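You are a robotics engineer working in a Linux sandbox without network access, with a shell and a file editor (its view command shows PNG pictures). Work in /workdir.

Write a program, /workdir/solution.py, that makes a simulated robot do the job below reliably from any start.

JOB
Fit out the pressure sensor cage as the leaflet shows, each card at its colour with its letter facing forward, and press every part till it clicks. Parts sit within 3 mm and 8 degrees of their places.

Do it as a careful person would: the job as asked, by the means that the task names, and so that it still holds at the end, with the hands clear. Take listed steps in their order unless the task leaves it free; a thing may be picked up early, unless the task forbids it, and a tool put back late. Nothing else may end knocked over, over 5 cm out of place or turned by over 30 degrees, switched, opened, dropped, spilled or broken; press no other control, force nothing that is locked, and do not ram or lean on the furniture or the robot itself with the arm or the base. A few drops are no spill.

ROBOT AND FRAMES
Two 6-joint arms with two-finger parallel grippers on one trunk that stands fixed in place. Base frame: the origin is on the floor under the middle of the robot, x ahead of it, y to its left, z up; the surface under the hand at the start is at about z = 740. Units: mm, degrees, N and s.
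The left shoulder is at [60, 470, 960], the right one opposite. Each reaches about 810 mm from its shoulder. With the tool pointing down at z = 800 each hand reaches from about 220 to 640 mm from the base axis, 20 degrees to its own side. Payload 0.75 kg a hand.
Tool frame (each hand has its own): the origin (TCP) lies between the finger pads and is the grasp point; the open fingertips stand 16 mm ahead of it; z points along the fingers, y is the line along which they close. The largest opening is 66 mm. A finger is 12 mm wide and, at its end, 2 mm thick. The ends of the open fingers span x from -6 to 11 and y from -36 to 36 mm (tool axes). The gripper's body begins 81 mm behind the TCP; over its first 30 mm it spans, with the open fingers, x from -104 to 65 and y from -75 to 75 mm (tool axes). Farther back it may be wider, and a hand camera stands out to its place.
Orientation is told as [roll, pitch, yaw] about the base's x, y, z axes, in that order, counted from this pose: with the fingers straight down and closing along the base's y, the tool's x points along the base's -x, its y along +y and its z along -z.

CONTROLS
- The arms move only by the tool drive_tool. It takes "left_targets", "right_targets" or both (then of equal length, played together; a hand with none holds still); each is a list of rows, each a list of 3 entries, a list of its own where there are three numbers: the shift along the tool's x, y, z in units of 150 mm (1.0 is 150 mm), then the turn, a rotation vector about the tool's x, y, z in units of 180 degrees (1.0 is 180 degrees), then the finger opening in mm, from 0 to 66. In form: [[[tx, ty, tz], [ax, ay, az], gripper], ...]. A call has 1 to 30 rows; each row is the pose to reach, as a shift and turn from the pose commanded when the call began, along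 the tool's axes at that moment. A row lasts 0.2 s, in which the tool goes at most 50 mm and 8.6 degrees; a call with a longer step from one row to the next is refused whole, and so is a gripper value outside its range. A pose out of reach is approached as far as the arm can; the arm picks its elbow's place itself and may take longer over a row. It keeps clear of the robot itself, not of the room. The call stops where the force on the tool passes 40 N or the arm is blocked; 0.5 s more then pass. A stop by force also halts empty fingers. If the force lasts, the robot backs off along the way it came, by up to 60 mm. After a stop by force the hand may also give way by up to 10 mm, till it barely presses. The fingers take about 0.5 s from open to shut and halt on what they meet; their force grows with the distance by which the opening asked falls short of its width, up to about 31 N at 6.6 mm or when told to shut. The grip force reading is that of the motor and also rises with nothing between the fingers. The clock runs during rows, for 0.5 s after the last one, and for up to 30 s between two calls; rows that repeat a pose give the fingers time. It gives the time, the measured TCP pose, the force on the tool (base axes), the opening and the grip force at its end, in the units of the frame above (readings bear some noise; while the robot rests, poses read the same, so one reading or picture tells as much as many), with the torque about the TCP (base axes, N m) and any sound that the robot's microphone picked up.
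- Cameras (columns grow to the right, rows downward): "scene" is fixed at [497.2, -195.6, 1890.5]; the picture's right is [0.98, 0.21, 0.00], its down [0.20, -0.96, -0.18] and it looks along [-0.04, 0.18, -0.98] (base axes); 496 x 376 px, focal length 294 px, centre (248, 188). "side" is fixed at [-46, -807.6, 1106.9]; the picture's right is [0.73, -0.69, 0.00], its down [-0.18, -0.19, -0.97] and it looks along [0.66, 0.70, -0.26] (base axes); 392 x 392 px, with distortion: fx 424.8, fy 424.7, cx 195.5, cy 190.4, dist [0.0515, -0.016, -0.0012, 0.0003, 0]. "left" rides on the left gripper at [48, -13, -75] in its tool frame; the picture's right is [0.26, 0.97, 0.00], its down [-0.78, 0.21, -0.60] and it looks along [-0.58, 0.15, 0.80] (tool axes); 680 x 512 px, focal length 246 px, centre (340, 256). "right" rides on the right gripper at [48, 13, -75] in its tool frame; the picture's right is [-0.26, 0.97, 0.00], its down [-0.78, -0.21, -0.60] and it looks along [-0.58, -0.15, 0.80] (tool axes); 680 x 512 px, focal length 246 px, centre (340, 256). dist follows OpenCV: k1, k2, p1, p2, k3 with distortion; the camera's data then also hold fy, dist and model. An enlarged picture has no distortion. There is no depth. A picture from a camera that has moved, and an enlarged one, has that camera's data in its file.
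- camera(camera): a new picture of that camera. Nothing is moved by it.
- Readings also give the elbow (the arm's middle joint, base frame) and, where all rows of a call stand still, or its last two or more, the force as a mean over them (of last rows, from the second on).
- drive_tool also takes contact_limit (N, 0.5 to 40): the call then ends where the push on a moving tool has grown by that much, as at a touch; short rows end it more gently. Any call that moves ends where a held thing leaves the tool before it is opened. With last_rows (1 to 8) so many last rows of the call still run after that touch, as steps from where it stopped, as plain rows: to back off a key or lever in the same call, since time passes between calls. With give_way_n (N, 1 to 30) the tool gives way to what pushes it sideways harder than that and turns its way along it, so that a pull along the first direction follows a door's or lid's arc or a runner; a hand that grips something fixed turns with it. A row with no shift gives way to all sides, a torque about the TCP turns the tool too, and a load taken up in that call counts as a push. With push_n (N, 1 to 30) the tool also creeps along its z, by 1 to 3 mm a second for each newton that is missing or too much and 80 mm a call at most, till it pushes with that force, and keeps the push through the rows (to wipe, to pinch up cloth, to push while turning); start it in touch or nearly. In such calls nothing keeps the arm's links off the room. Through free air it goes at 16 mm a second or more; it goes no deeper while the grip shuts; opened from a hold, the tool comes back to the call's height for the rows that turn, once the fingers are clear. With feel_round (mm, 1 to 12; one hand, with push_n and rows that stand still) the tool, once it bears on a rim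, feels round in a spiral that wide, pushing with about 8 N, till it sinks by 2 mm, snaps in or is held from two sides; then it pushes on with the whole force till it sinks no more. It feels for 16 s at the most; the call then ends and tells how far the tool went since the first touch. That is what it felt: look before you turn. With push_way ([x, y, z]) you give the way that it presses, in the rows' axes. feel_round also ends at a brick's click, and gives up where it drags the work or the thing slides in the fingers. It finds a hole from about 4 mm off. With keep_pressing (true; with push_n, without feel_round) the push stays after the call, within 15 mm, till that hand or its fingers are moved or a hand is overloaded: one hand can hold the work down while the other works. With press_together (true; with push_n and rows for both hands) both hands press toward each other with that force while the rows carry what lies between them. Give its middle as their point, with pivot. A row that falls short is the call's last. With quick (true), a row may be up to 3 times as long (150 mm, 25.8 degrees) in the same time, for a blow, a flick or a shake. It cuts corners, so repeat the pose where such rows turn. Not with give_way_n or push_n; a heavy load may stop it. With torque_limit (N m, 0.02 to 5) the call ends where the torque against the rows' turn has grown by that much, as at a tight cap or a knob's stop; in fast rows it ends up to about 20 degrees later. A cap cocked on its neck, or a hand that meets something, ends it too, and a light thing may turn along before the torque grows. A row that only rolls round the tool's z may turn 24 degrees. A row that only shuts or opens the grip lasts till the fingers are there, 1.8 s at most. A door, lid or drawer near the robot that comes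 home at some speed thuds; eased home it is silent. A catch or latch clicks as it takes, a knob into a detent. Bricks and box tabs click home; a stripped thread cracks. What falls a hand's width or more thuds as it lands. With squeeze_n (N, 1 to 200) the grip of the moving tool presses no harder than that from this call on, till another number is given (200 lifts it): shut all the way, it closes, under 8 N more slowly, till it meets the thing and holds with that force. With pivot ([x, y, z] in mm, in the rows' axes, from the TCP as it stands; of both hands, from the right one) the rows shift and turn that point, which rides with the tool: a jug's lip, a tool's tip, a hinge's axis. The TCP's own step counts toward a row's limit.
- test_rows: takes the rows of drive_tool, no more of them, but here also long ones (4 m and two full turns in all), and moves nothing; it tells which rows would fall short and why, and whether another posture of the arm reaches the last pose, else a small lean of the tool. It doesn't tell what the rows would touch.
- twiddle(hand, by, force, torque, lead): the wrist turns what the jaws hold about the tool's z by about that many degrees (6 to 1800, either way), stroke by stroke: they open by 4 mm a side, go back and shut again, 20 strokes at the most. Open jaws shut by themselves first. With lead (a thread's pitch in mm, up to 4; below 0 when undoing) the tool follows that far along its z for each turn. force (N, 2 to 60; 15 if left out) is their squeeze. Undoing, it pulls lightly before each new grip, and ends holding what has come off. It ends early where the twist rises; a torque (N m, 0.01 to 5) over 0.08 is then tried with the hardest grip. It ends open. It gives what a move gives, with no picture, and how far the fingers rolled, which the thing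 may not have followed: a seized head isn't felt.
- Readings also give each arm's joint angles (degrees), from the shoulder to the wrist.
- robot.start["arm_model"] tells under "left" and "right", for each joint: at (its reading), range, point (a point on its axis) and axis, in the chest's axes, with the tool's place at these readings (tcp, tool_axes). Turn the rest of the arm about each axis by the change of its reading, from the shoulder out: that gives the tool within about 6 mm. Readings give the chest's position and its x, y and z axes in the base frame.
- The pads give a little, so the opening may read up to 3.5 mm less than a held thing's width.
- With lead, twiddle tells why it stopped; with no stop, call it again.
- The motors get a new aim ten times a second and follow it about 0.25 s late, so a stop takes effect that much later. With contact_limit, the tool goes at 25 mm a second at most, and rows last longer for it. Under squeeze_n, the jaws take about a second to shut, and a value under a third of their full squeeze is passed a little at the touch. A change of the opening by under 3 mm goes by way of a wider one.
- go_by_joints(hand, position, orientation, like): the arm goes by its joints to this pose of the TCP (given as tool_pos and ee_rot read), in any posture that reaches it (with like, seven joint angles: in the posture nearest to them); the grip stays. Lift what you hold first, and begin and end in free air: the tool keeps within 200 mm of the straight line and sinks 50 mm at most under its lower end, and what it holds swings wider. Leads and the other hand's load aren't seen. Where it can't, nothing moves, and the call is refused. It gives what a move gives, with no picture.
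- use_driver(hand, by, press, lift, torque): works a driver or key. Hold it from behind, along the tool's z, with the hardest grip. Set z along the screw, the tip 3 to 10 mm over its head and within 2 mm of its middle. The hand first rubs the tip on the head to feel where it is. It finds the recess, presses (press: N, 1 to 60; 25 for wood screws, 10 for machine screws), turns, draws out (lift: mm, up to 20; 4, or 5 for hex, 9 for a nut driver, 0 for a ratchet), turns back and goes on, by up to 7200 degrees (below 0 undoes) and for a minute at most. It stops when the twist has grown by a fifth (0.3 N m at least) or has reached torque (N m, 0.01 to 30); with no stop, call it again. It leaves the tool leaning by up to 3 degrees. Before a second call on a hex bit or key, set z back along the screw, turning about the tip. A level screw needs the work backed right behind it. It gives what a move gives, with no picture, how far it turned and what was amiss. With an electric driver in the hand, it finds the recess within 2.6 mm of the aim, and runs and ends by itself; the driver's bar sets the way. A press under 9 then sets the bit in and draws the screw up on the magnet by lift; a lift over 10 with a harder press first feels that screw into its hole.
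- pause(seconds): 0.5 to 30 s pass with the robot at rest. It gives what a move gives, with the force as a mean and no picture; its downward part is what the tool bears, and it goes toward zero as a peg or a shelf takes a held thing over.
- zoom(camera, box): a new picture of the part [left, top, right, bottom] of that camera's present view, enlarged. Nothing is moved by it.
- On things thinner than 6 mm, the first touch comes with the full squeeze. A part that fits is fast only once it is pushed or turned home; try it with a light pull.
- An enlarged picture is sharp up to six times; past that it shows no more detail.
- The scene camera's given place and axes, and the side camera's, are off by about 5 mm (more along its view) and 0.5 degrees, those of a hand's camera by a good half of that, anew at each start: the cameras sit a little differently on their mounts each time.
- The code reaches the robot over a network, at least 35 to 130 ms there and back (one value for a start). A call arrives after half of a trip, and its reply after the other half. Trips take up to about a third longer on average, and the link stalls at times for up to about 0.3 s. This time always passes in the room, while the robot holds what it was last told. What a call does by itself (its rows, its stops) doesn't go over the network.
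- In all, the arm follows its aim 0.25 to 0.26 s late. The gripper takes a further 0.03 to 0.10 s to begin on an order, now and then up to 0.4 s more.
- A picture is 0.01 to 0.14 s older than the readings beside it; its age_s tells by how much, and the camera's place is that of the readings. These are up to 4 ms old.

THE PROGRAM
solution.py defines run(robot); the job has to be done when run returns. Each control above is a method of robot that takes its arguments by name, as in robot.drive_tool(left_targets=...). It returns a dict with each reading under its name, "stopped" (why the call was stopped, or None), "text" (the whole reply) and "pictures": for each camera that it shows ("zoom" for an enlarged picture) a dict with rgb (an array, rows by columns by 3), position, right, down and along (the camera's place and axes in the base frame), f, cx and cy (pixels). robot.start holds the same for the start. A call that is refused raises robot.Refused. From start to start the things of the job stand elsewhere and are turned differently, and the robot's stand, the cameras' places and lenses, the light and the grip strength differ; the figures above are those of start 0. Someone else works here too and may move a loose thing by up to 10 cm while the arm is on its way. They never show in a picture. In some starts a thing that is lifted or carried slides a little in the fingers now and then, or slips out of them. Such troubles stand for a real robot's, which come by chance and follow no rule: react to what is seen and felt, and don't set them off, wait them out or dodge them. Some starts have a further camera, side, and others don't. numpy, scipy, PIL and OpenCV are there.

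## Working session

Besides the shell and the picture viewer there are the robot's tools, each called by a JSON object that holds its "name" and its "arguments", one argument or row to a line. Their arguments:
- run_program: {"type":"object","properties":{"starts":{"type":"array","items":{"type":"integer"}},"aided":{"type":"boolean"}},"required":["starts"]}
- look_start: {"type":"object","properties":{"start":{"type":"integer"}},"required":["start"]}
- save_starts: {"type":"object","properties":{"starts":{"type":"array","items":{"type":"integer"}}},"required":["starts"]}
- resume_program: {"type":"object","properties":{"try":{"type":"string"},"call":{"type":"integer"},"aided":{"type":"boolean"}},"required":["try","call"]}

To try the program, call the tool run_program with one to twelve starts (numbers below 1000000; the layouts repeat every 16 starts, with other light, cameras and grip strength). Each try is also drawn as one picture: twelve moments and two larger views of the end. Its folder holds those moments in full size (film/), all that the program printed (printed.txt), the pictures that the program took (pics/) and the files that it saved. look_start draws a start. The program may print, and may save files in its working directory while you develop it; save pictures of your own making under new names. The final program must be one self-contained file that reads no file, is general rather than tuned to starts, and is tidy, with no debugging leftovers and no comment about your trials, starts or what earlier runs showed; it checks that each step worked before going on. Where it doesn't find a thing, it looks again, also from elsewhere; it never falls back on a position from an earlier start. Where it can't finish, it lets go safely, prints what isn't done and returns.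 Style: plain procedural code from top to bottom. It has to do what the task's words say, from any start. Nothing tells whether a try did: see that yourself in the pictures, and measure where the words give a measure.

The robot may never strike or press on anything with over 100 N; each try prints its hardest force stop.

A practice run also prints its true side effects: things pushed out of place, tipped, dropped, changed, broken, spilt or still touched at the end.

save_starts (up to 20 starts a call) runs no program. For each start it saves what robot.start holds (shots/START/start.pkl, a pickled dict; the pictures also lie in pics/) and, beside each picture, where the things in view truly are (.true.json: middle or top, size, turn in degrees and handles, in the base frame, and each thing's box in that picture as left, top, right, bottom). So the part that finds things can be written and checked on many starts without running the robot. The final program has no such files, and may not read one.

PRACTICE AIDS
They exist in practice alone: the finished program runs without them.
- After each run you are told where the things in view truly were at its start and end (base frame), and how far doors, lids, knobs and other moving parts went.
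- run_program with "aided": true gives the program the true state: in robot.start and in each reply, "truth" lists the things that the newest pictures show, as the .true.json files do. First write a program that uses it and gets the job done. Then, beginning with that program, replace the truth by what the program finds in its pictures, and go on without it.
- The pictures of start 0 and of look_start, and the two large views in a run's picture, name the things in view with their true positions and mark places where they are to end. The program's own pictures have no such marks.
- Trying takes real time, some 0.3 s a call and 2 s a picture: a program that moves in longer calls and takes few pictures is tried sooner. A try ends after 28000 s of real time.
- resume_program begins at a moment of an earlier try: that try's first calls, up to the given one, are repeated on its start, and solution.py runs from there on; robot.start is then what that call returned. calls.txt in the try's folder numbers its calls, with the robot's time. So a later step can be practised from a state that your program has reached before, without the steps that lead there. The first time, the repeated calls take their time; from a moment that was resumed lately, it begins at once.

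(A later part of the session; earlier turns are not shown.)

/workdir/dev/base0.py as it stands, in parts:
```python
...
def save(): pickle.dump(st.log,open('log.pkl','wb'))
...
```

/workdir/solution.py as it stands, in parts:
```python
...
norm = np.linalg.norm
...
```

{"name": "run_program", "arguments": {
  "starts": [161,163,164,165,166,167,168,169,174,175,176,178]
}}

```text
start 161: the program ran to its end; ended at 909 s after 585 calls; force stops 0; side effects: none; picture: runs/044_start161/film.png
truly, at the start (base frame, mm): sensor cage middle [585.0, -42.0, 766.0], turned -92.0 degrees; red sensor card middle [590.0, 317.0, 785.0], turned -89.0 degrees; yellow sensor card middle [592.0, 217.0, 785.0], turned -89.0 degrees; green sensor card middle [589.0, 367.0, 785.0], turned -89.0 degrees; blue sensor card middle [591.0, 267.0, 785.0], turned -89.0 degrees; black controller card middle [593.0, 165.0, 781.0], turned -89.0 degrees; lock bar middle [694.0, -410.0, 765.0], turned 105.0 degrees; line filter middle [482.0, -151.0, 757.0], turned -51.0 degrees; line filter middle [432.0, -296.0, 757.0], turned 179.0 degrees; line filter middle [355.0, -236.0, 757.0], turned -174.0 degrees; line filter middle [516.0, -528.0, 757.0], turned -25.0 degrees; terminal block middle [486.0, -330.0, 766.0], turned 169.0 degrees; fuse carrier middle [616.0, -297.0, 765.0], turned -31.0 degrees; parts board middle [578.0, -350.0, 753.0], turned -90.0 degrees; parts board middle [581.0, 267.0, 750.0], turned -89.0 degrees
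truly, at the end (base frame, mm): sensor cage middle [590.0, -45.0, 766.0], turned -87.0 degrees; red sensor card middle [591.0, 25.0, 791.0], turned -87.0 degrees; yellow sensor card middle [593.0, -8.0, 791.0], turned -87.0 degrees; green sensor card middle [595.0, -41.0, 791.0], turned -87.0 degrees; blue sensor card middle [597.0, -74.0, 791.0], turned -87.0 degrees; black controller card middle [599.0, -110.0, 787.0], turned -87.0 degrees; lock bar middle [571.0, -46.0, 798.0], turned 93.0 degrees; line filter middle [603.0, 25.0, 837.0], turned -12.0 degrees; line filter middle [605.0, -8.0, 837.0], turned -126.0 degrees; line filter middle [607.0, -40.0, 837.0], turned -153.0 degrees; line filter middle [609.0, -73.0, 837.0], turned 52.0 degrees; terminal block middle [589.0, 75.0, 772.0], turned -87.0 degrees; fuse carrier middle [602.0, -165.0, 773.0], turned 63.0 degrees
Trouble: the red card slipped.
All parts are fitted and have clicked.

start 163: the program ran to its end; ended at 808 s after 541 calls; force stops 0; side effects: none; picture: runs/044_start163/film.png
truly, at the start (base frame, mm): sensor cage middle [580.0, 55.0, 766.0], turned -86.0 degrees; red sensor card middle [579.0, 427.0, 785.0], turned -88.0 degrees; yellow sensor card middle [584.0, 327.0, 785.0], turned -88.0 degrees; green sensor card middle [577.0, 477.0, 785.0], turned -88.0 degrees; blue sensor card middle [581.0, 377.0, 785.0], turned -88.0 degrees; black controller card middle [586.0, 275.0, 781.0], turned -88.0 degrees; lock bar middle [548.0, -246.0, 765.0], turned -92.0 degrees; line filter middle [462.0, -194.0, 765.0], turned -9.0 degrees; line filter middle [480.0, -245.0, 765.0], turned -76.0 degrees; line filter middle [518.0, -412.0, 750.0], turned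 -169.0 degrees; line filter middle [733.0, -199.0, 757.0], turned 143.0 degrees; terminal block middle [469.0, -366.0, 766.0], turned 103.0 degrees; fuse carrier middle [696.0, -352.0, 765.0], turned 31.0 degrees; parts board middle [578.0, -250.0, 753.0], turned -90.0 degrees
truly, at the end (base frame, mm): sensor cage middle [593.0, 61.0, 766.0], turned -97.0 degrees; red sensor card middle [607.0, 130.0, 791.0], turned -97.0 degrees; yellow sensor card middle [603.0, 97.0, 791.0], turned -97.0 degrees; green sensor card middle [599.0, 64.0, 791.0], turned -97.0 degrees; blue sensor card middle [595.0, 31.0, 791.0], turned -97.0 degrees; black controller card middle [591.0, -5.0, 787.0], turned -97.0 degrees; lock bar middle [575.0, 63.0, 798.0], turned -97.0 degrees; line filter middle [607.0, 29.0, 837.0], turned 27.0 degrees; line filter middle [619.0, 129.0, 837.0], turned 141.0 degrees; line filter middle [611.0, 63.0, 837.0], turned -5.0 degrees; line filter middle [615.0, 96.0, 837.0], turned 41.0 degrees; terminal block middle [613.0, 179.0, 772.0], turned -96.0 degrees; fuse carrier middle [585.0, -59.0, 773.0], turned 100.0 degrees; parts board middle [571.0, 376.0, 750.0], turned -88.0 degrees
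All parts are fitted and have clicked.

start 164: the program ran to its end; ended at 890 s after 646 calls; force stops 0; side effects: none; picture: runs/044_start164/film.png
truly, at the start (base frame, mm): sensor cage middle [583.0, 49.0, 766.0], turned -99.0 degrees; red sensor card middle [588.0, 420.0, 785.0], turned -90.0 degrees; yellow sensor card middle [588.0, 320.0, 785.0], turned -90.0 degrees; green sensor card middle [588.0, 470.0, 785.0], turned -90.0 degrees; blue sensor card middle [588.0, 370.0, 785.0], turned -90.0 degrees; black controller card middle [588.0, 268.0, 781.0], turned -90.0 degrees; lock bar middle [465.0, -332.0, 765.0], turned 167.0 degrees; line filter middle [531.0, -236.0, 765.0], turned -127.0 degrees; line filter middle [454.0, -48.0, 757.0], turned -118.0 degrees; line filter middle [621.0, -166.0, 765.0], turned -165.0 degrees; line filter middle [615.0, -367.0, 765.0], turned -72.0 degrees; terminal block middle [616.0, -215.0, 766.0], turned 28.0 degrees; fuse carrier middle [460.0, -387.0, 757.0], turned 123.0 degrees; parts board middle [573.0, -252.0, 753.0], turned -90.0 degrees
truly, at the end (base frame, mm): sensor cage middle [573.0, 51.0, 766.0], turned -86.0 degrees; red sensor card middle [574.0, 121.0, 791.0], turned -87.0 degrees; yellow sensor card middle [576.0, 88.0, 791.0], turned -86.0 degrees; green sensor card middle [578.0, 55.0, 791.0], turned -86.0 degrees; blue sensor card middle [580.0, 22.0, 791.0], turned -86.0 degrees; black controller card middle [583.0, -14.0, 787.0], turned -86.0 degrees; lock bar middle [554.0, 50.0, 798.0], turned 93.0 degrees; line filter middle [588.0, 89.0, 837.0], turned -80.0 degrees; line filter middle [586.0, 122.0, 837.0], turned -174.0 degrees; line filter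 middle [592.0, 23.0, 837.0], turned -153.0 degrees; line filter middle [590.0, 54.0, 837.0], turned -13.0 degrees; terminal block middle [571.0, 171.0, 772.0], turned 94.0 degrees; fuse carrier middle [586.0, -69.0, 773.0], turned -135.0 degrees
Trouble: the cage is not where it was.
Trouble: the green card slipped.
Trouble: the left hand was stopped on its way.
Trouble: the lock bar slipped.
All parts are fitted and have clicked.

start 165: the program ran to its end; ended at 790 s after 542 calls; force stops 0; side effects: none; picture: runs/044_start165/film.png
truly, at the start (base frame, mm): sensor cage middle [585.0, -53.0, 766.0], turned -89.0 degrees; red sensor card middle [588.0, 320.0, 785.0], turned -90.0 degrees; yellow sensor card middle [588.0, 220.0, 785.0], turned -90.0 degrees; green sensor card middle [588.0, 370.0, 785.0], turned -90.0 degrees; blue sensor card middle [588.0, 270.0, 785.0], turned -90.0 degrees; black controller card middle [611.0, 167.0, 781.0], turned -93.0 degrees; lock bar middle [715.0, -412.0, 764.0], turned -26.0 degrees; line filter middle [428.0, -264.0, 757.0], turned -179.0 degrees; line filter middle [482.0, -241.0, 765.0], turned -149.0 degrees; line filter middle [489.0, -339.0, 765.0], turned 143.0 degrees; line filter middle [598.0, -532.0, 757.0], turned -175.0 degrees; terminal block middle [581.0, -361.0, 766.0], turned 169.0 degrees; fuse carrier middle [549.0, -466.0, 765.0], turned 141.0 degrees; parts board middle [585.0, -349.0, 753.0], turned -90.0 degrees
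truly, at the end (base frame, mm): sensor cage middle [577.0, -59.0, 766.0], turned -91.0 degrees; red sensor card middle [584.0, 11.0, 791.0], turned -92.0 degrees; yellow sensor card middle [583.0, -23.0, 791.0], turned -91.0 degrees; green sensor card middle [582.0, -56.0, 791.0], turned -91.0 degrees; blue sensor card middle [581.0, -88.0, 791.0], turned -92.0 degrees; black controller card middle [581.0, -125.0, 787.0], turned -91.0 degrees; lock bar middle [558.0, -59.0, 798.0], turned -91.0 degrees; line filter middle [594.0, -57.0, 837.0], turned -131.0 degrees; line filter middle [596.0, 10.0, 837.0], turned -109.0 degrees; line filter middle [595.0, -23.0, 837.0], turned -176.0 degrees; line filter middle [593.0, -89.0, 837.0], turned -132.0 degrees; terminal block middle [585.0, 61.0, 772.0], turned -91.0 degrees; fuse carrier middle [579.0, -179.0, 773.0], turned -122.0 degrees
Trouble: the blue card slipped.
All parts are fitted and have clicked.

start 166: the program ran to its end; ended at 847 s after 516 calls; force stops 0; side effects: none; picture: runs/044_start166/film.png
truly, at the start (base frame, mm): sensor cage middle [580.0, -49.0, 766.0], turned -92.0 degrees; red sensor card middle [588.0, 320.0, 785.0], turned -90.0 degrees; yellow sensor card middle [588.0, 220.0, 785.0], turned -90.0 degrees; green sensor card middle [588.0, 370.0, 785.0], turned -90.0 degrees; blue sensor card middle [588.0, 270.0, 785.0], turned -90.0 degrees; black controller card middle [576.0, 168.0, 781.0], turned -90.0 degrees; lock bar middle [565.0, -351.0, 765.0], turned 173.0 degrees; line filter middle [520.0, -241.0, 765.0], turned 35.0 degrees; line filter middle [514.0, -547.0, 757.0], turned -45.0 degrees; line filter middle [743.0, -331.0, 757.0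], turned 141.0 degrees; line filter middle [346.0, -281.0, 757.0], turned 177.0 degrees; terminal block middle [466.0, -194.0, 748.0], turned 139.0 degrees; fuse carrier middle [385.0, -289.0, 749.0], turned -87.0 degrees; parts board middle [578.0, -350.0, 753.0], turned -90.0 degrees
truly, at the end (base frame, mm): sensor cage middle [592.0, -54.0, 766.0], turned -88.0 degrees; red sensor card middle [595.0, 16.0, 791.0], turned -88.0 degrees; yellow sensor card middle [596.0, -17.0, 791.0], turned -87.0 degrees; green sensor card middle [598.0, -50.0, 791.0], turned -88.0 degrees; blue sensor card middle [599.0, -83.0, 791.0], turned -88.0 degrees; black controller card middle [600.0, -119.0, 787.0], turned -88.0 degrees; lock bar middle [574.0, -55.0, 798.0], turned -88.0 degrees; line filter middle [607.0, 17.0, 837.0], turned 90.0 degrees; line filter middle [611.0, -82.0, 837.0], turned 28.0 degrees; line filter middle [609.0, -50.0, 837.0], turned -120.0 degrees; line filter middle [608.0, -17.0, 837.0], turned -142.0 degrees; terminal block middle [593.0, 66.0, 772.0], turned -87.0 degrees; fuse carrier middle [602.0, -174.0, 773.0], turned 31.0 degrees
All parts are fitted and have clicked.

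start 167: the program ran to its end; ended at 789 s after 520 calls; force stops 0; side effects: none; picture: runs/044_start167/film.png
truly, at the start (base frame, mm): sensor cage middle [581.0, -33.0, 766.0], turned -83.0 degrees; red sensor card middle [583.0, 330.0, 785.0], turned -91.0 degrees; yellow sensor card middle [581.0, 230.0, 785.0], turned -91.0 degrees; green sensor card middle [583.0, 380.0, 785.0], turned -91.0 degrees; blue sensor card middle [582.0, 280.0, 785.0], turned -91.0 degrees; black controller card middle [652.0, 191.0, 781.0], turned 88.0 degrees; lock bar middle [500.0, -341.0, 765.0], turned 178.0 degrees; line filter middle [599.0, -295.0, 765.0], turned 25.0 degrees; line filter middle [408.0, -385.0, 757.0], turned -137.0 degrees; line filter middle [603.0, -493.0, 757.0], turned -74.0 degrees; line filter middle [697.0, -502.0, 757.0], turned -59.0 degrees; terminal block middle [766.0, -337.0, 758.0], turned -60.0 degrees; fuse carrier middle [575.0, -245.0, 765.0], turned 159.0 degrees; parts board middle [578.0, -350.0, 753.0], turned -90.0 degrees
truly, at the end (base frame, mm): sensor cage middle [584.0, -34.0, 766.0], turned -93.0 degrees; red sensor card middle [593.0, 36.0, 791.0], turned -93.0 degrees; yellow sensor card middle [592.0, 3.0, 791.0], turned -93.0 degrees; green sensor card middle [590.0, -30.0, 791.0], turned -93.0 degrees; blue sensor card middle [589.0, -63.0, 791.0], turned -93.0 degrees; black controller card middle [587.0, -100.0, 787.0], turned -93.0 degrees; lock bar middle [566.0, -33.0, 798.0], turned -93.0 degrees; line filter middle [602.0, -30.0, 837.0], turned 62.0 degrees; line filter middle [601.0, -63.0, 837.0], turned -107.0 degrees; line filter middle [605.0, 34.0, 837.0], turned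 67.0 degrees; line filter middle [604.0, 3.0, 837.0], turned 35.0 degrees; terminal block middle [596.0, 86.0, 772.0], turned 87.0 degrees; fuse carrier middle [584.0, -154.0, 773.0], turned -132.0 degrees
All parts are fitted and have clicked.

start 168: the program ran to its end; ended at 879 s after 582 calls; force stops 0; side effects: none; picture: runs/044_start168/film.png
truly, at the start (base frame, mm): sensor cage middle [584.0, 46.0, 766.0], turned -93.0 degrees; red sensor card middle [588.0, 420.0, 785.0], turned -90.0 degrees; yellow sensor card middle [588.0, 320.0, 785.0], turned -90.0 degrees; green sensor card middle [588.0, 470.0, 785.0], turned -90.0 degrees; blue sensor card middle [588.0, 370.0, 785.0], turned -90.0 degrees; black controller card middle [667.0, 269.0, 781.0], turned 75.0 degrees; lock bar middle [729.0, -272.0, 762.0], turned -58.0 degrees; line filter middle [533.0, -362.0, 765.0], turned 100.0 degrees; line filter middle [654.0, -428.0, 757.0], turned 122.0 degrees; line filter middle [553.0, -437.0, 757.0], turned 113.0 degrees; line filter middle [413.0, -231.0, 757.0], turned -143.0 degrees; terminal block middle [512.0, -229.0, 766.0], turned -139.0 degrees; fuse carrier middle [611.0, -374.0, 765.0], turned 97.0 degrees; parts board middle [578.0, -250.0, 753.0], turned -90.0 degrees; parts board middle [578.0, 370.0, 750.0], turned -90.0 degrees
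truly, at the end (base frame, mm): sensor cage middle [593.0, 55.0, 766.0], turned -94.0 degrees; red sensor card middle [604.0, 125.0, 791.0], turned -95.0 degrees; yellow sensor card middle [602.0, 92.0, 791.0], turned -94.0 degrees; green sensor card middle [599.0, 59.0, 791.0], turned -94.0 degrees; blue sensor card middle [597.0, 26.0, 791.0], turned -94.0 degrees; black controller card middle [594.0, -10.0, 788.0], turned -94.0 degrees; lock bar middle [575.0, 57.0, 798.0], turned -94.0 degrees; line filter middle [616.0, 124.0, 837.0], turned -42.0 degrees; line filter middle [611.0, 58.0, 837.0], turned 158.0 degrees; line filter middle [608.0, 24.0, 837.0], turned 151.0 degrees; line filter middle [614.0, 91.0, 837.0], turned -123.0 degrees; terminal block middle [607.0, 175.0, 772.0], turned -94.0 degrees; fuse carrier middle [590.0, -65.0, 773.0], turned -155.0 degrees; parts board middle [578.0, 370.0, 750.0], turned -90.0 degrees
Trouble: the filter of the blue card is not where it was.
All parts are fitted and have clicked.

start 169: the program ran to its end; ended at 908 s after 561 calls; force stops 0; side effects: none; picture: runs/044_start169/film.png
truly, at the start (base frame, mm): sensor cage middle [578.0, 10.0, 766.0], turned -90.0 degrees; red sensor card middle [575.0, 373.0, 785.0], turned -92.0 degrees; yellow sensor card middle [572.0, 273.0, 785.0], turned -92.0 degrees; green sensor card middle [576.0, 423.0, 785.0], turned -92.0 degrees; blue sensor card middle [574.0, 323.0, 785.0], turned -92.0 degrees; black controller card middle [628.0, 206.0, 781.0], turned 152.0 degrees; lock bar middle [412.0, -435.0, 757.0], turned -18.0 degrees; line filter middle [516.0, -185.0, 765.0], turned 50.0 degrees; line filter middle [397.0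, -196.0, 757.0], turned -122.0 degrees; line filter middle [541.0, -295.0, 765.0], turned 173.0 degrees; line filter middle [690.0, -292.0, 765.0], turned -177.0 degrees; terminal block middle [726.0, -398.0, 756.0], turned -109.0 degrees; fuse carrier middle [489.0, -141.0, 757.0], turned 20.0 degrees; parts board middle [578.0, -300.0, 753.0], turned -90.0 degrees
truly, at the end (base frame, mm): sensor cage middle [570.0, 12.0, 766.0], turned -93.0 degrees; red sensor card middle [579.0, 81.0, 791.0], turned -93.0 degrees; yellow sensor card middle [577.0, 48.0, 791.0], turned -93.0 degrees; green sensor card middle [576.0, 15.0, 791.0], turned -93.0 degrees; blue sensor card middle [574.0, -18.0, 791.0], turned -93.0 degrees; black controller card middle [572.0, -54.0, 787.0], turned -93.0 degrees; lock bar middle [551.0, 13.0, 798.0], turned 87.0 degrees; line filter middle [591.0, 80.0, 837.0], turned 67.0 degrees; line filter middle [587.0, 15.0, 837.0], turned -108.0 degrees; line filter middle [589.0, 48.0, 837.0], turned -150.0 degrees; line filter middle [586.0, -18.0, 837.0], turned -140.0 degrees; terminal block middle [582.0, 131.0, 772.0], turned -93.0 degrees; fuse carrier middle [569.0, -108.0, 773.0], turned 94.0 degrees
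All parts are fitted and have clicked.

start 174: the program ran to its end; ended at 754 s after 513 calls; force stops 0; side effects: none; picture: runs/044_start174/film.png
truly, at the start (base frame, mm): sensor cage middle [577.0, -38.0, 766.0], turned -93.0 degrees; red sensor card middle [592.0, 330.0, 785.0], turned -91.0 degrees; yellow sensor card middle [590.0, 230.0, 785.0], turned -91.0 degrees; green sensor card middle [593.0, 380.0, 785.0], turned -91.0 degrees; blue sensor card middle [591.0, 280.0, 785.0], turned -91.0 degrees; black controller card middle [589.0, 178.0, 781.0], turned -91.0 degrees; lock bar middle [670.0, -436.0, 763.0], turned 125.0 degrees; line filter middle [467.0, -151.0, 757.0], turned -151.0 degrees; line filter middle [611.0, -284.0, 765.0], turned -62.0 degrees; line filter middle [558.0, -393.0, 765.0], turned 96.0 degrees; line filter middle [491.0, -272.0, 765.0], turned 170.0 degrees; terminal block middle [444.0, -257.0, 766.0], turned -9.0 degrees; fuse carrier middle [550.0, -281.0, 765.0], turned 67.0 degrees; parts board middle [531.0, -365.0, 753.0], turned -109.0 degrees
truly, at the end (base frame, mm): sensor cage middle [599.0, -44.0, 766.0], turned -84.0 degrees; red sensor card middle [597.0, 27.0, 791.0], turned -83.0 degrees; yellow sensor card middle [600.0, -6.0, 791.0], turned -84.0 degrees; green sensor card middle [604.0, -39.0, 791.0], turned -84.0 degrees; blue sensor card middle [608.0, -72.0, 791.0], turned -83.0 degrees; black controller card middle [612.0, -108.0, 787.0], turned -83.0 degrees; lock bar middle [581.0, -46.0, 798.0], turned 96.0 degrees; line filter middle [616.0, -37.0, 837.0], turned -106.0 degrees; line filter middle [612.0, -5.0, 837.0], turned -3.0 degrees; line filter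 middle [620.0, -70.0, 837.0], turned 162.0 degrees; line filter middle [609.0, 28.0, 837.0], turned -145.0 degrees; terminal block middle [591.0, 76.0, 772.0], turned 97.0 degrees; fuse carrier middle [618.0, -162.0, 773.0], turned 164.0 degrees; parts board middle [531.0, -365.0, 753.0], turned -109.0 degrees
All parts are fitted and have clicked.

start 175: the program ran to its end; ended at 765 s after 491 calls; force stops 0; side effects: none; picture: runs/044_start175/film.png
truly, at the start (base frame, mm): sensor cage middle [578.0, -40.0, 766.0], turned -90.0 degrees; red sensor card middle [588.0, 320.0, 785.0], turned -90.0 degrees; yellow sensor card middle [588.0, 220.0, 785.0], turned -90.0 degrees; green sensor card middle [588.0, 370.0, 785.0], turned -90.0 degrees; blue sensor card middle [588.0, 270.0, 785.0], turned -90.0 degrees; black controller card middle [588.0, 168.0, 781.0], turned -90.0 degrees; lock bar middle [753.0, -371.0, 762.0], turned 28.0 degrees; line filter middle [677.0, -177.0, 757.0], turned -145.0 degrees; line filter middle [476.0, -278.0, 765.0], turned -60.0 degrees; line filter middle [436.0, -445.0, 757.0], turned -167.0 degrees; line filter middle [572.0, -374.0, 765.0], turned -141.0 degrees; terminal block middle [614.0, -269.0, 766.0], turned -17.0 degrees; fuse carrier middle [545.0, -438.0, 765.0], turned 165.0 degrees; parts board middle [578.0, -350.0, 753.0], turned -90.0 degrees; parts board middle [578.0, 270.0, 750.0], turned -90.0 degrees
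truly, at the end (base frame, mm): sensor cage middle [574.0, -44.0, 766.0], turned -88.0 degrees; red sensor card middle [578.0, 26.0, 791.0], turned -88.0 degrees; yellow sensor card middle [579.0, -7.0, 791.0], turned -88.0 degrees; green sensor card middle [580.0, -40.0, 791.0], turned -88.0 degrees; blue sensor card middle [581.0, -73.0, 791.0], turned -88.0 degrees; black controller card middle [581.0, -110.0, 788.0], turned -89.0 degrees; lock bar middle [556.0, -45.0, 798.0], turned 92.0 degrees; line filter middle [590.0, 26.0, 837.0], turned -22.0 degrees; line filter middle [592.0, -40.0, 837.0], turned -12.0 degrees; line filter middle [591.0, -7.0, 837.0], turned -121.0 degrees; line filter middle [593.0, -74.0, 837.0], turned -86.0 degrees; terminal block middle [577.0, 76.0, 772.0], turned 92.0 degrees; fuse carrier middle [583.0, -164.0, 773.0], turned -85.0 degrees
All parts are fitted and have clicked.

start 176: the program ran to its end; ended at 767 s after 510 calls; force stops 0; side effects: none; picture: runs/044_start176/film.png
truly, at the start (base frame, mm): sensor cage middle [584.0, 54.0, 766.0], turned -94.0 degrees; red sensor card middle [590.0, 413.0, 785.0], turned -90.0 degrees; yellow sensor card middle [590.0, 313.0, 785.0], turned -90.0 degrees; green sensor card middle [589.0, 463.0, 785.0], turned -90.0 degrees; blue sensor card middle [590.0, 363.0, 785.0], turned -90.0 degrees; black controller card middle [590.0, 261.0, 781.0], turned -90.0 degrees; lock bar middle [570.0, -440.0, 757.0], turned -12.0 degrees; line filter middle [401.0, -106.0, 757.0], turned 124.0 degrees; line filter middle [637.0, -343.0, 765.0], turned 154.0 degrees; line filter middle [475.0, -286.0, 765.0], turned -78.0 degrees; line filter middle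 [486.0, -244.0, 765.0], turned -40.0 degrees; terminal block middle [396.0, -316.0, 758.0], turned -170.0 degrees; fuse carrier middle [414.0, -57.0, 757.0], turned -111.0 degrees; parts board middle [578.0, -250.0, 753.0], turned -90.0 degrees; parts board middle [580.0, 363.0, 750.0], turned -90.0 degrees
truly, at the end (base frame, mm): sensor cage middle [589.0, 57.0, 766.0], turned -86.0 degrees; red sensor card middle [589.0, 127.0, 791.0], turned -86.0 degrees; yellow sensor card middle [592.0, 95.0, 791.0], turned -86.0 degrees; green sensor card middle [594.0, 62.0, 791.0], turned -86.0 degrees; blue sensor card middle [596.0, 29.0, 791.0], turned -86.0 degrees; black controller card middle [599.0, -8.0, 787.0], turned -86.0 degrees; lock bar middle [570.0, 56.0, 798.0], turned 94.0 degrees; line filter middle [606.0, 63.0, 837.0], turned 143.0 degrees; line filter middle [601.0, 128.0, 837.0], turned -101.0 degrees; line filter middle [608.0, 29.0, 837.0], turned -45.0 degrees; line filter middle [603.0, 95.0, 837.0], turned -7.0 degrees; terminal block middle [585.0, 177.0, 772.0], turned 94.0 degrees; fuse carrier middle [603.0, -62.0, 773.0], turned -34.0 degrees
All parts are fitted and have clicked.

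start 178: the program ran to its end; ended at 907 s after 568 calls; force stops 0; side effects: none; picture: runs/044_start178/film.png
truly, at the start (base frame, mm): sensor cage middle [583.0, -40.0, 766.0], turned -91.0 degrees; red sensor card middle [587.0, 314.0, 785.0], turned -87.0 degrees; yellow sensor card middle [592.0, 214.0, 785.0], turned -87.0 degrees; green sensor card middle [585.0, 364.0, 785.0], turned -87.0 degrees; blue sensor card middle [589.0, 264.0, 785.0], turned -87.0 degrees; black controller card middle [685.0, 164.0, 781.0], turned 11.0 degrees; lock bar middle [747.0, -362.0, 762.0], turned -52.0 degrees; line filter middle [400.0, -75.0, 757.0], turned -91.0 degrees; line filter middle [468.0, -326.0, 765.0], turned -89.0 degrees; line filter middle [354.0, -246.0, 757.0], turned 1.0 degrees; line filter middle [669.0, -519.0, 750.0], turned 1.0 degrees; terminal block middle [396.0, -1.0, 758.0], turned -77.0 degrees; fuse carrier middle [390.0, -248.0, 749.0], turned -91.0 degrees; parts board middle [578.0, -350.0, 753.0], turned -90.0 degrees
truly, at the end (base frame, mm): sensor cage middle [592.0, -47.0, 766.0], turned -86.0 degrees; red sensor card middle [592.0, 23.0, 791.0], turned -86.0 degrees; yellow sensor card middle [594.0, -10.0, 791.0], turned -86.0 degrees; green sensor card middle [597.0, -43.0, 791.0], turned -85.0 degrees; blue sensor card middle [599.0, -75.0, 791.0], turned -86.0 degrees; black controller card middle [601.0, -112.0, 788.0], turned -86.0 degrees; lock bar middle [573.0, -48.0, 798.0], turned -85.0 degrees; line filter middle [604.0, 23.0, 837.0], turned -61.0 degrees; line filter middle [609.0, -42.0, 837.0], turned -39.0 degrees; line filter middle [606.0, -9.0, 837.0], turned 45.0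 degrees; line filter middle [611.0, -74.0, 837.0], turned 128.0 degrees; terminal block middle [588.0, 73.0, 772.0], turned -86.0 degrees; fuse carrier middle [606.0, -166.0, 773.0], turned -2.0 degrees
All parts are fitted and have clicked.
```

```bash
cd /workdir; cmp solution.py dev/solution_044.py && cmp solution.py runs/044_start178/solution.py && echo "solution.py is the tested file"; grep -nE "open\(|pickle|truth|DEV|plog|import os|import time" solution.py; python - <<'E'
import numpy as np
# true end poses from the run's reply: cage, red, yellow, green, blue, black, bar, 4 filters, terminal, fuse (x, y, z, yaw)
R={
161:"590 -45 766 -87|591 25 791 -87|593 -8 791 -87|595 -41 791 -87|597 -74 791 -87|599 -110 787 -87|571 -46 798 93|603 25 837 0|605 -8 837 0|607 -40 837 0|609 -73 837 0|589 75 772 -87|602 -165 773 0",
163:"593 61 766 -97|607 130 791 -97|603 97 791 -97|599 64 791 -97|595 31 791 -97|591 -5 787 -97|575 63 798 -97|607 29 837 0|619 129 837 0|611 63 837 0|615 96 837 0|613 179 772 -96|585 -59 773 0",
164:"573 51 766 -86|574 121 791 -87|576 88 791 -86|578 55 791 -86|580 22 791 -86|583 -14 787 -86|554 50 798 93|588 89 837 0|586 122 837 0|592 23 837 0|590 54 837 0|571 171 772 94|586 -69 773 0",
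165:"577 -59 766 -91|584 11 791 -92|583 -23 791 -91|582 -56 791 -91|581 -88 791 -92|581 -125 787 -91|558 -59 798 -91|594 -57 837 0|596 10 837 0|595 -23 837 0|593 -89 837 0|585 61 772 -91|579 -179 773 0",
166:"592 -54 766 -88|595 16 791 -88|596 -17 791 -87|598 -50 791 -88|599 -83 791 -88|600 -119 787 -88|574 -55 798 -88|607 17 837 0|611 -82 837 0|609 -50 837 0|608 -17 837 0|593 66 772 -87|602 -174 773 0",
167:"584 -34 766 -93|593 36 791 -93|592 3 791 -93|590 -30 791 -93|589 -63 791 -93|587 -100 787 -93|566 -33 798 -93|602 -30 837 0|601 -63 837 0|605 34 837 0|604 3 837 0|596 86 772 87|584 -154 773 0",
168:"593 55 766 -94|604 125 791 -95|602 92 791 -94|599 59 791 -94|597 26 791 -94|594 -10 788 -94|575 57 798 -94|616 124 837 0|611 58 837 0|608 24 837 0|614 91 837 0|607 175 772 -94|590 -65 773 0",
169:"570 12 766 -93|579 81 791 -93|577 48 791 -93|576 15 791 -93|574 -18 791 -93|572 -54 787 -93|551 13 798 87|591 80 837 0|587 15 837 0|589 48 837 0|586 -18 837 0|582 131 772 -93|569 -108 773 0",
174:"599 -44 766 -84|597 27 791 -83|600 -6 791 -84|604 -39 791 -84|608 -72 791 -83|612 -108 787 -83|581 -46 798 96|616 -37 837 0|612 -5 837 0|620 -70 837 0|609 28 837 0|591 76 772 97|618 -162 773 0",
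175:"574 -44 766 -88|578 26 791 -88|579 -7 791 -88|580 -40 791 -88|581 -73 791 -88|581 -110 788 -89|556 -45 798 92|590 26 837 0|592 -40 837 0|591 -7 837 0|593 -74 837 0|577 76 772 92|583 -164 773 0",
176:"589 57 766 -86|589 127 791 -86|592 95 791 -86|594 62 791 -86|596 29 791 -86|599 -8 787 -86|570 56 798 94|606 63 837 0|601 128 837 0|608 29 837 0|603 95 837 0|585 177 772 94|603 -62 773 0",
178:"592 -47 766 -86|592 23 791 -86|594 -10 791 -86|597 -43 791 -85|599 -75 791 -86|601 -112 788 -86|573 -48 798 -85|604 23 837 0|609 -42 837 0|606 -9 837 0|611 -74 837 0|588 73 772 -86|606 -166 773 0"}
rel={}
for s,t in R.items():
    a=np.array([p.split() for p in t.split('|')],float); c=a[0]; w=np.radians(c[3]+90); d=a[1:,:3]-c[:3]
    r=np.c_[d[:,0]*np.cos(w)+d[:,1]*np.sin(w),-d[:,0]*np.sin(w)+d[:,1]*np.cos(w),a[1:,2]]
    r[6:10]=r[6:10][np.argsort(-r[6:10,1])]
    rel[s]=(r,np.abs(a[1:6,3]-c[3]).max(),np.abs((a[[6,11],3]-c[3]+90)%180-90).max())
ref=np.median([v[0] for v in rel.values()],0); ref[:,1]=[70,37,4,-29,-66,0,70,37,4,-29,120,-120]
print(ref.round(1).tolist())
for s,(r,a,b) in rel.items(): print(s,'worst mm',np.linalg.norm(r-ref,axis=1).max().round(1),'card deg',a,'bar/terminal deg',b)
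from PIL import Image
im=Image.new('RGB',(4*400,3*303))
for i,s in enumerate(R): im.paste(Image.open(f'runs/044_start{s}/film.png').convert('RGB').crop((56,600,584,1000)).resize((400,303)),(i%4*400,i//4*303))
im.save('dev/ends044.png')
E
```

```text
solution.py is the tested file
[[5.4, 70.0, 791.0], [5.5, 37.0, 791.0], [5.5, 4.0, 791.0], [5.6, -29.0, 791.0], [5.5, -66.0, 787.0], [-18.6, 0.0, 798.0], [17.5, 70.0, 837.0], [17.3, 37.0, 837.0], [17.3, 4.0, 837.0], [17.5, -29.0, 837.0], [5.5, 120.0, 772.0], [5.7, -120.0, 773.0]]
161 worst mm 1.1 card deg 0.0 bar/terminal deg 0.0
163 worst mm 1.1 card deg 0.0 bar/terminal deg 1.0
164 worst mm 2.2 card deg 1.0 bar/terminal deg 1.0
165 worst mm 1.7 card deg 1.0 bar/terminal deg 0.0
166 worst mm 0.8 card deg 1.0 bar/terminal deg 1.0
167 worst mm 1.3 card deg 0.0 bar/terminal deg 0.0
168 worst mm 1.6 card deg 1.0 bar/terminal deg 0.0
169 worst mm 1.0 card deg 0.0 bar/terminal deg 0.0
174 worst mm 1.2 card deg 1.0 bar/terminal deg 1.0
175 worst mm 1.7 card deg 1.0 bar/terminal deg 0.0
176 worst mm 1.2 card deg 0.0 bar/terminal deg 0.0
178 worst mm 1.5 card deg 1.0 bar/terminal deg 1.0
```

View /workdir/runs/044_start164/film.png

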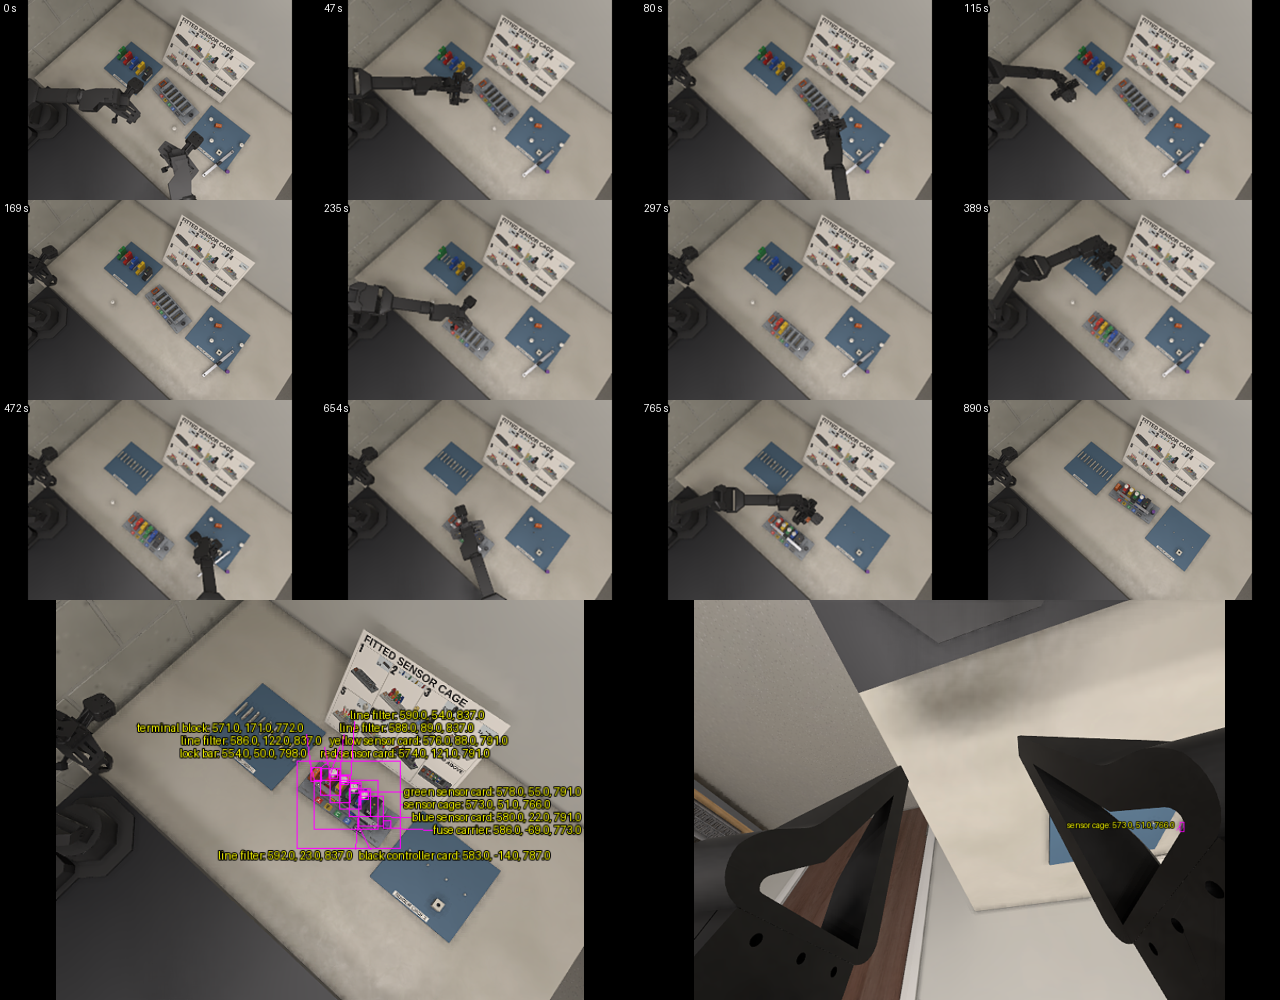

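View /workdir/dev/ends044.png

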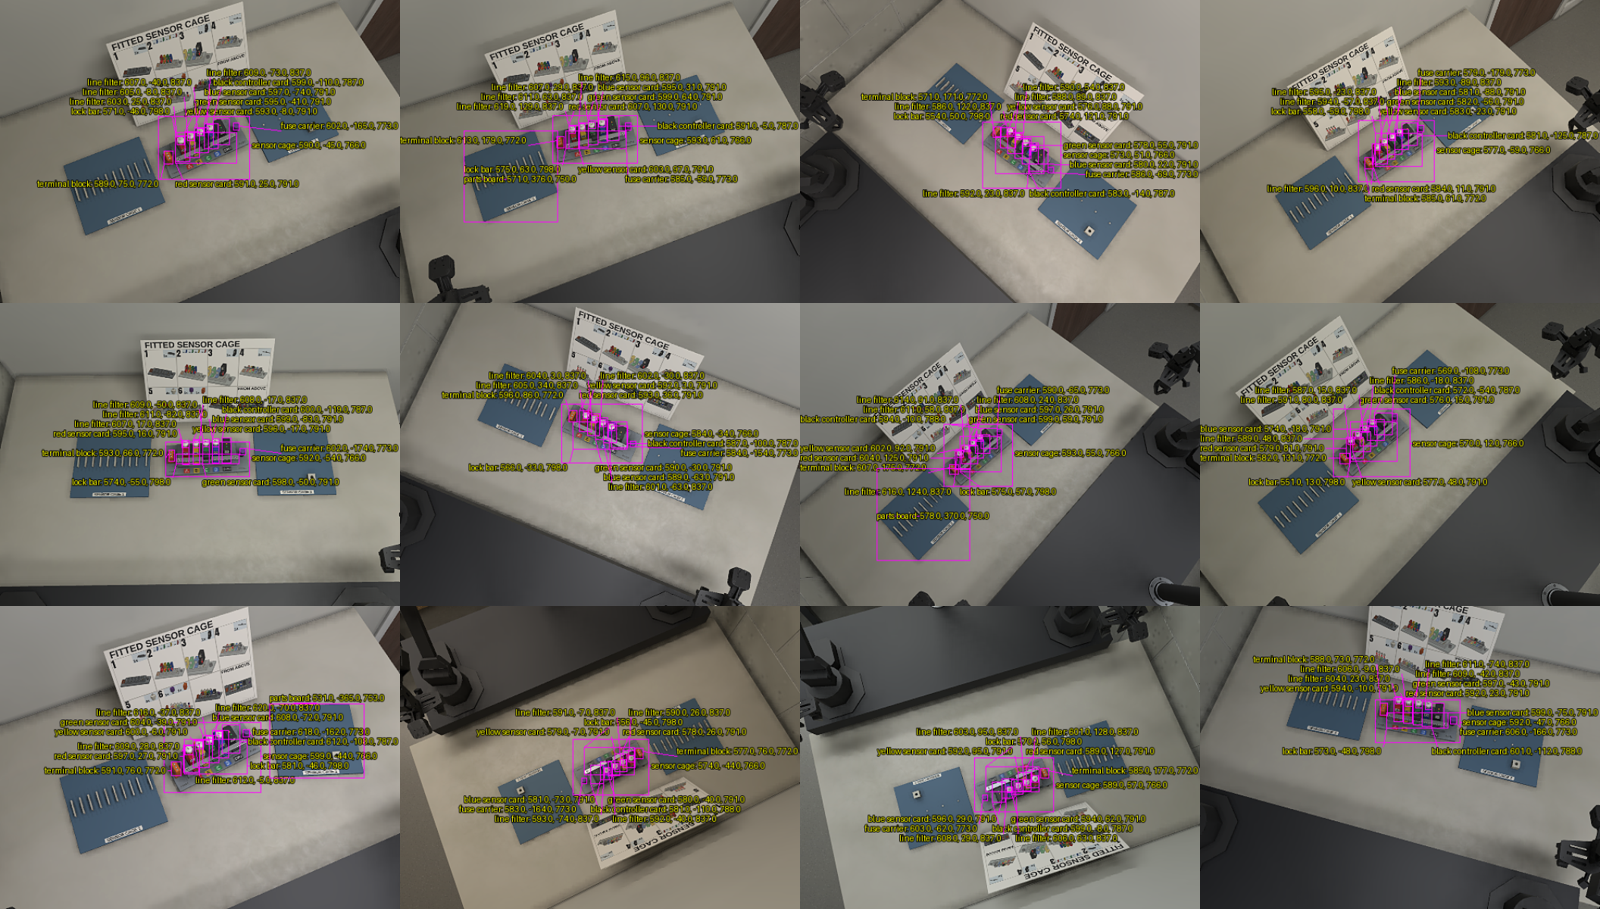

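```bash
cd /workdir; cat runs/044_start164/printed.txt; awk '{ $1="";$2="";$3=""; print }' runs/044_start164/calls.txt | sort | uniq -c; grep -n "contact_limit" solution.py
```

```text
Trouble: the cage is not where it was.
Trouble: the green card slipped.
Trouble: the left hand was stopped on its way.
Trouble: the lock bar slipped.
All parts are fitted and have clicked.
     11    camera
    470    drive_tool
    165    zoom
```

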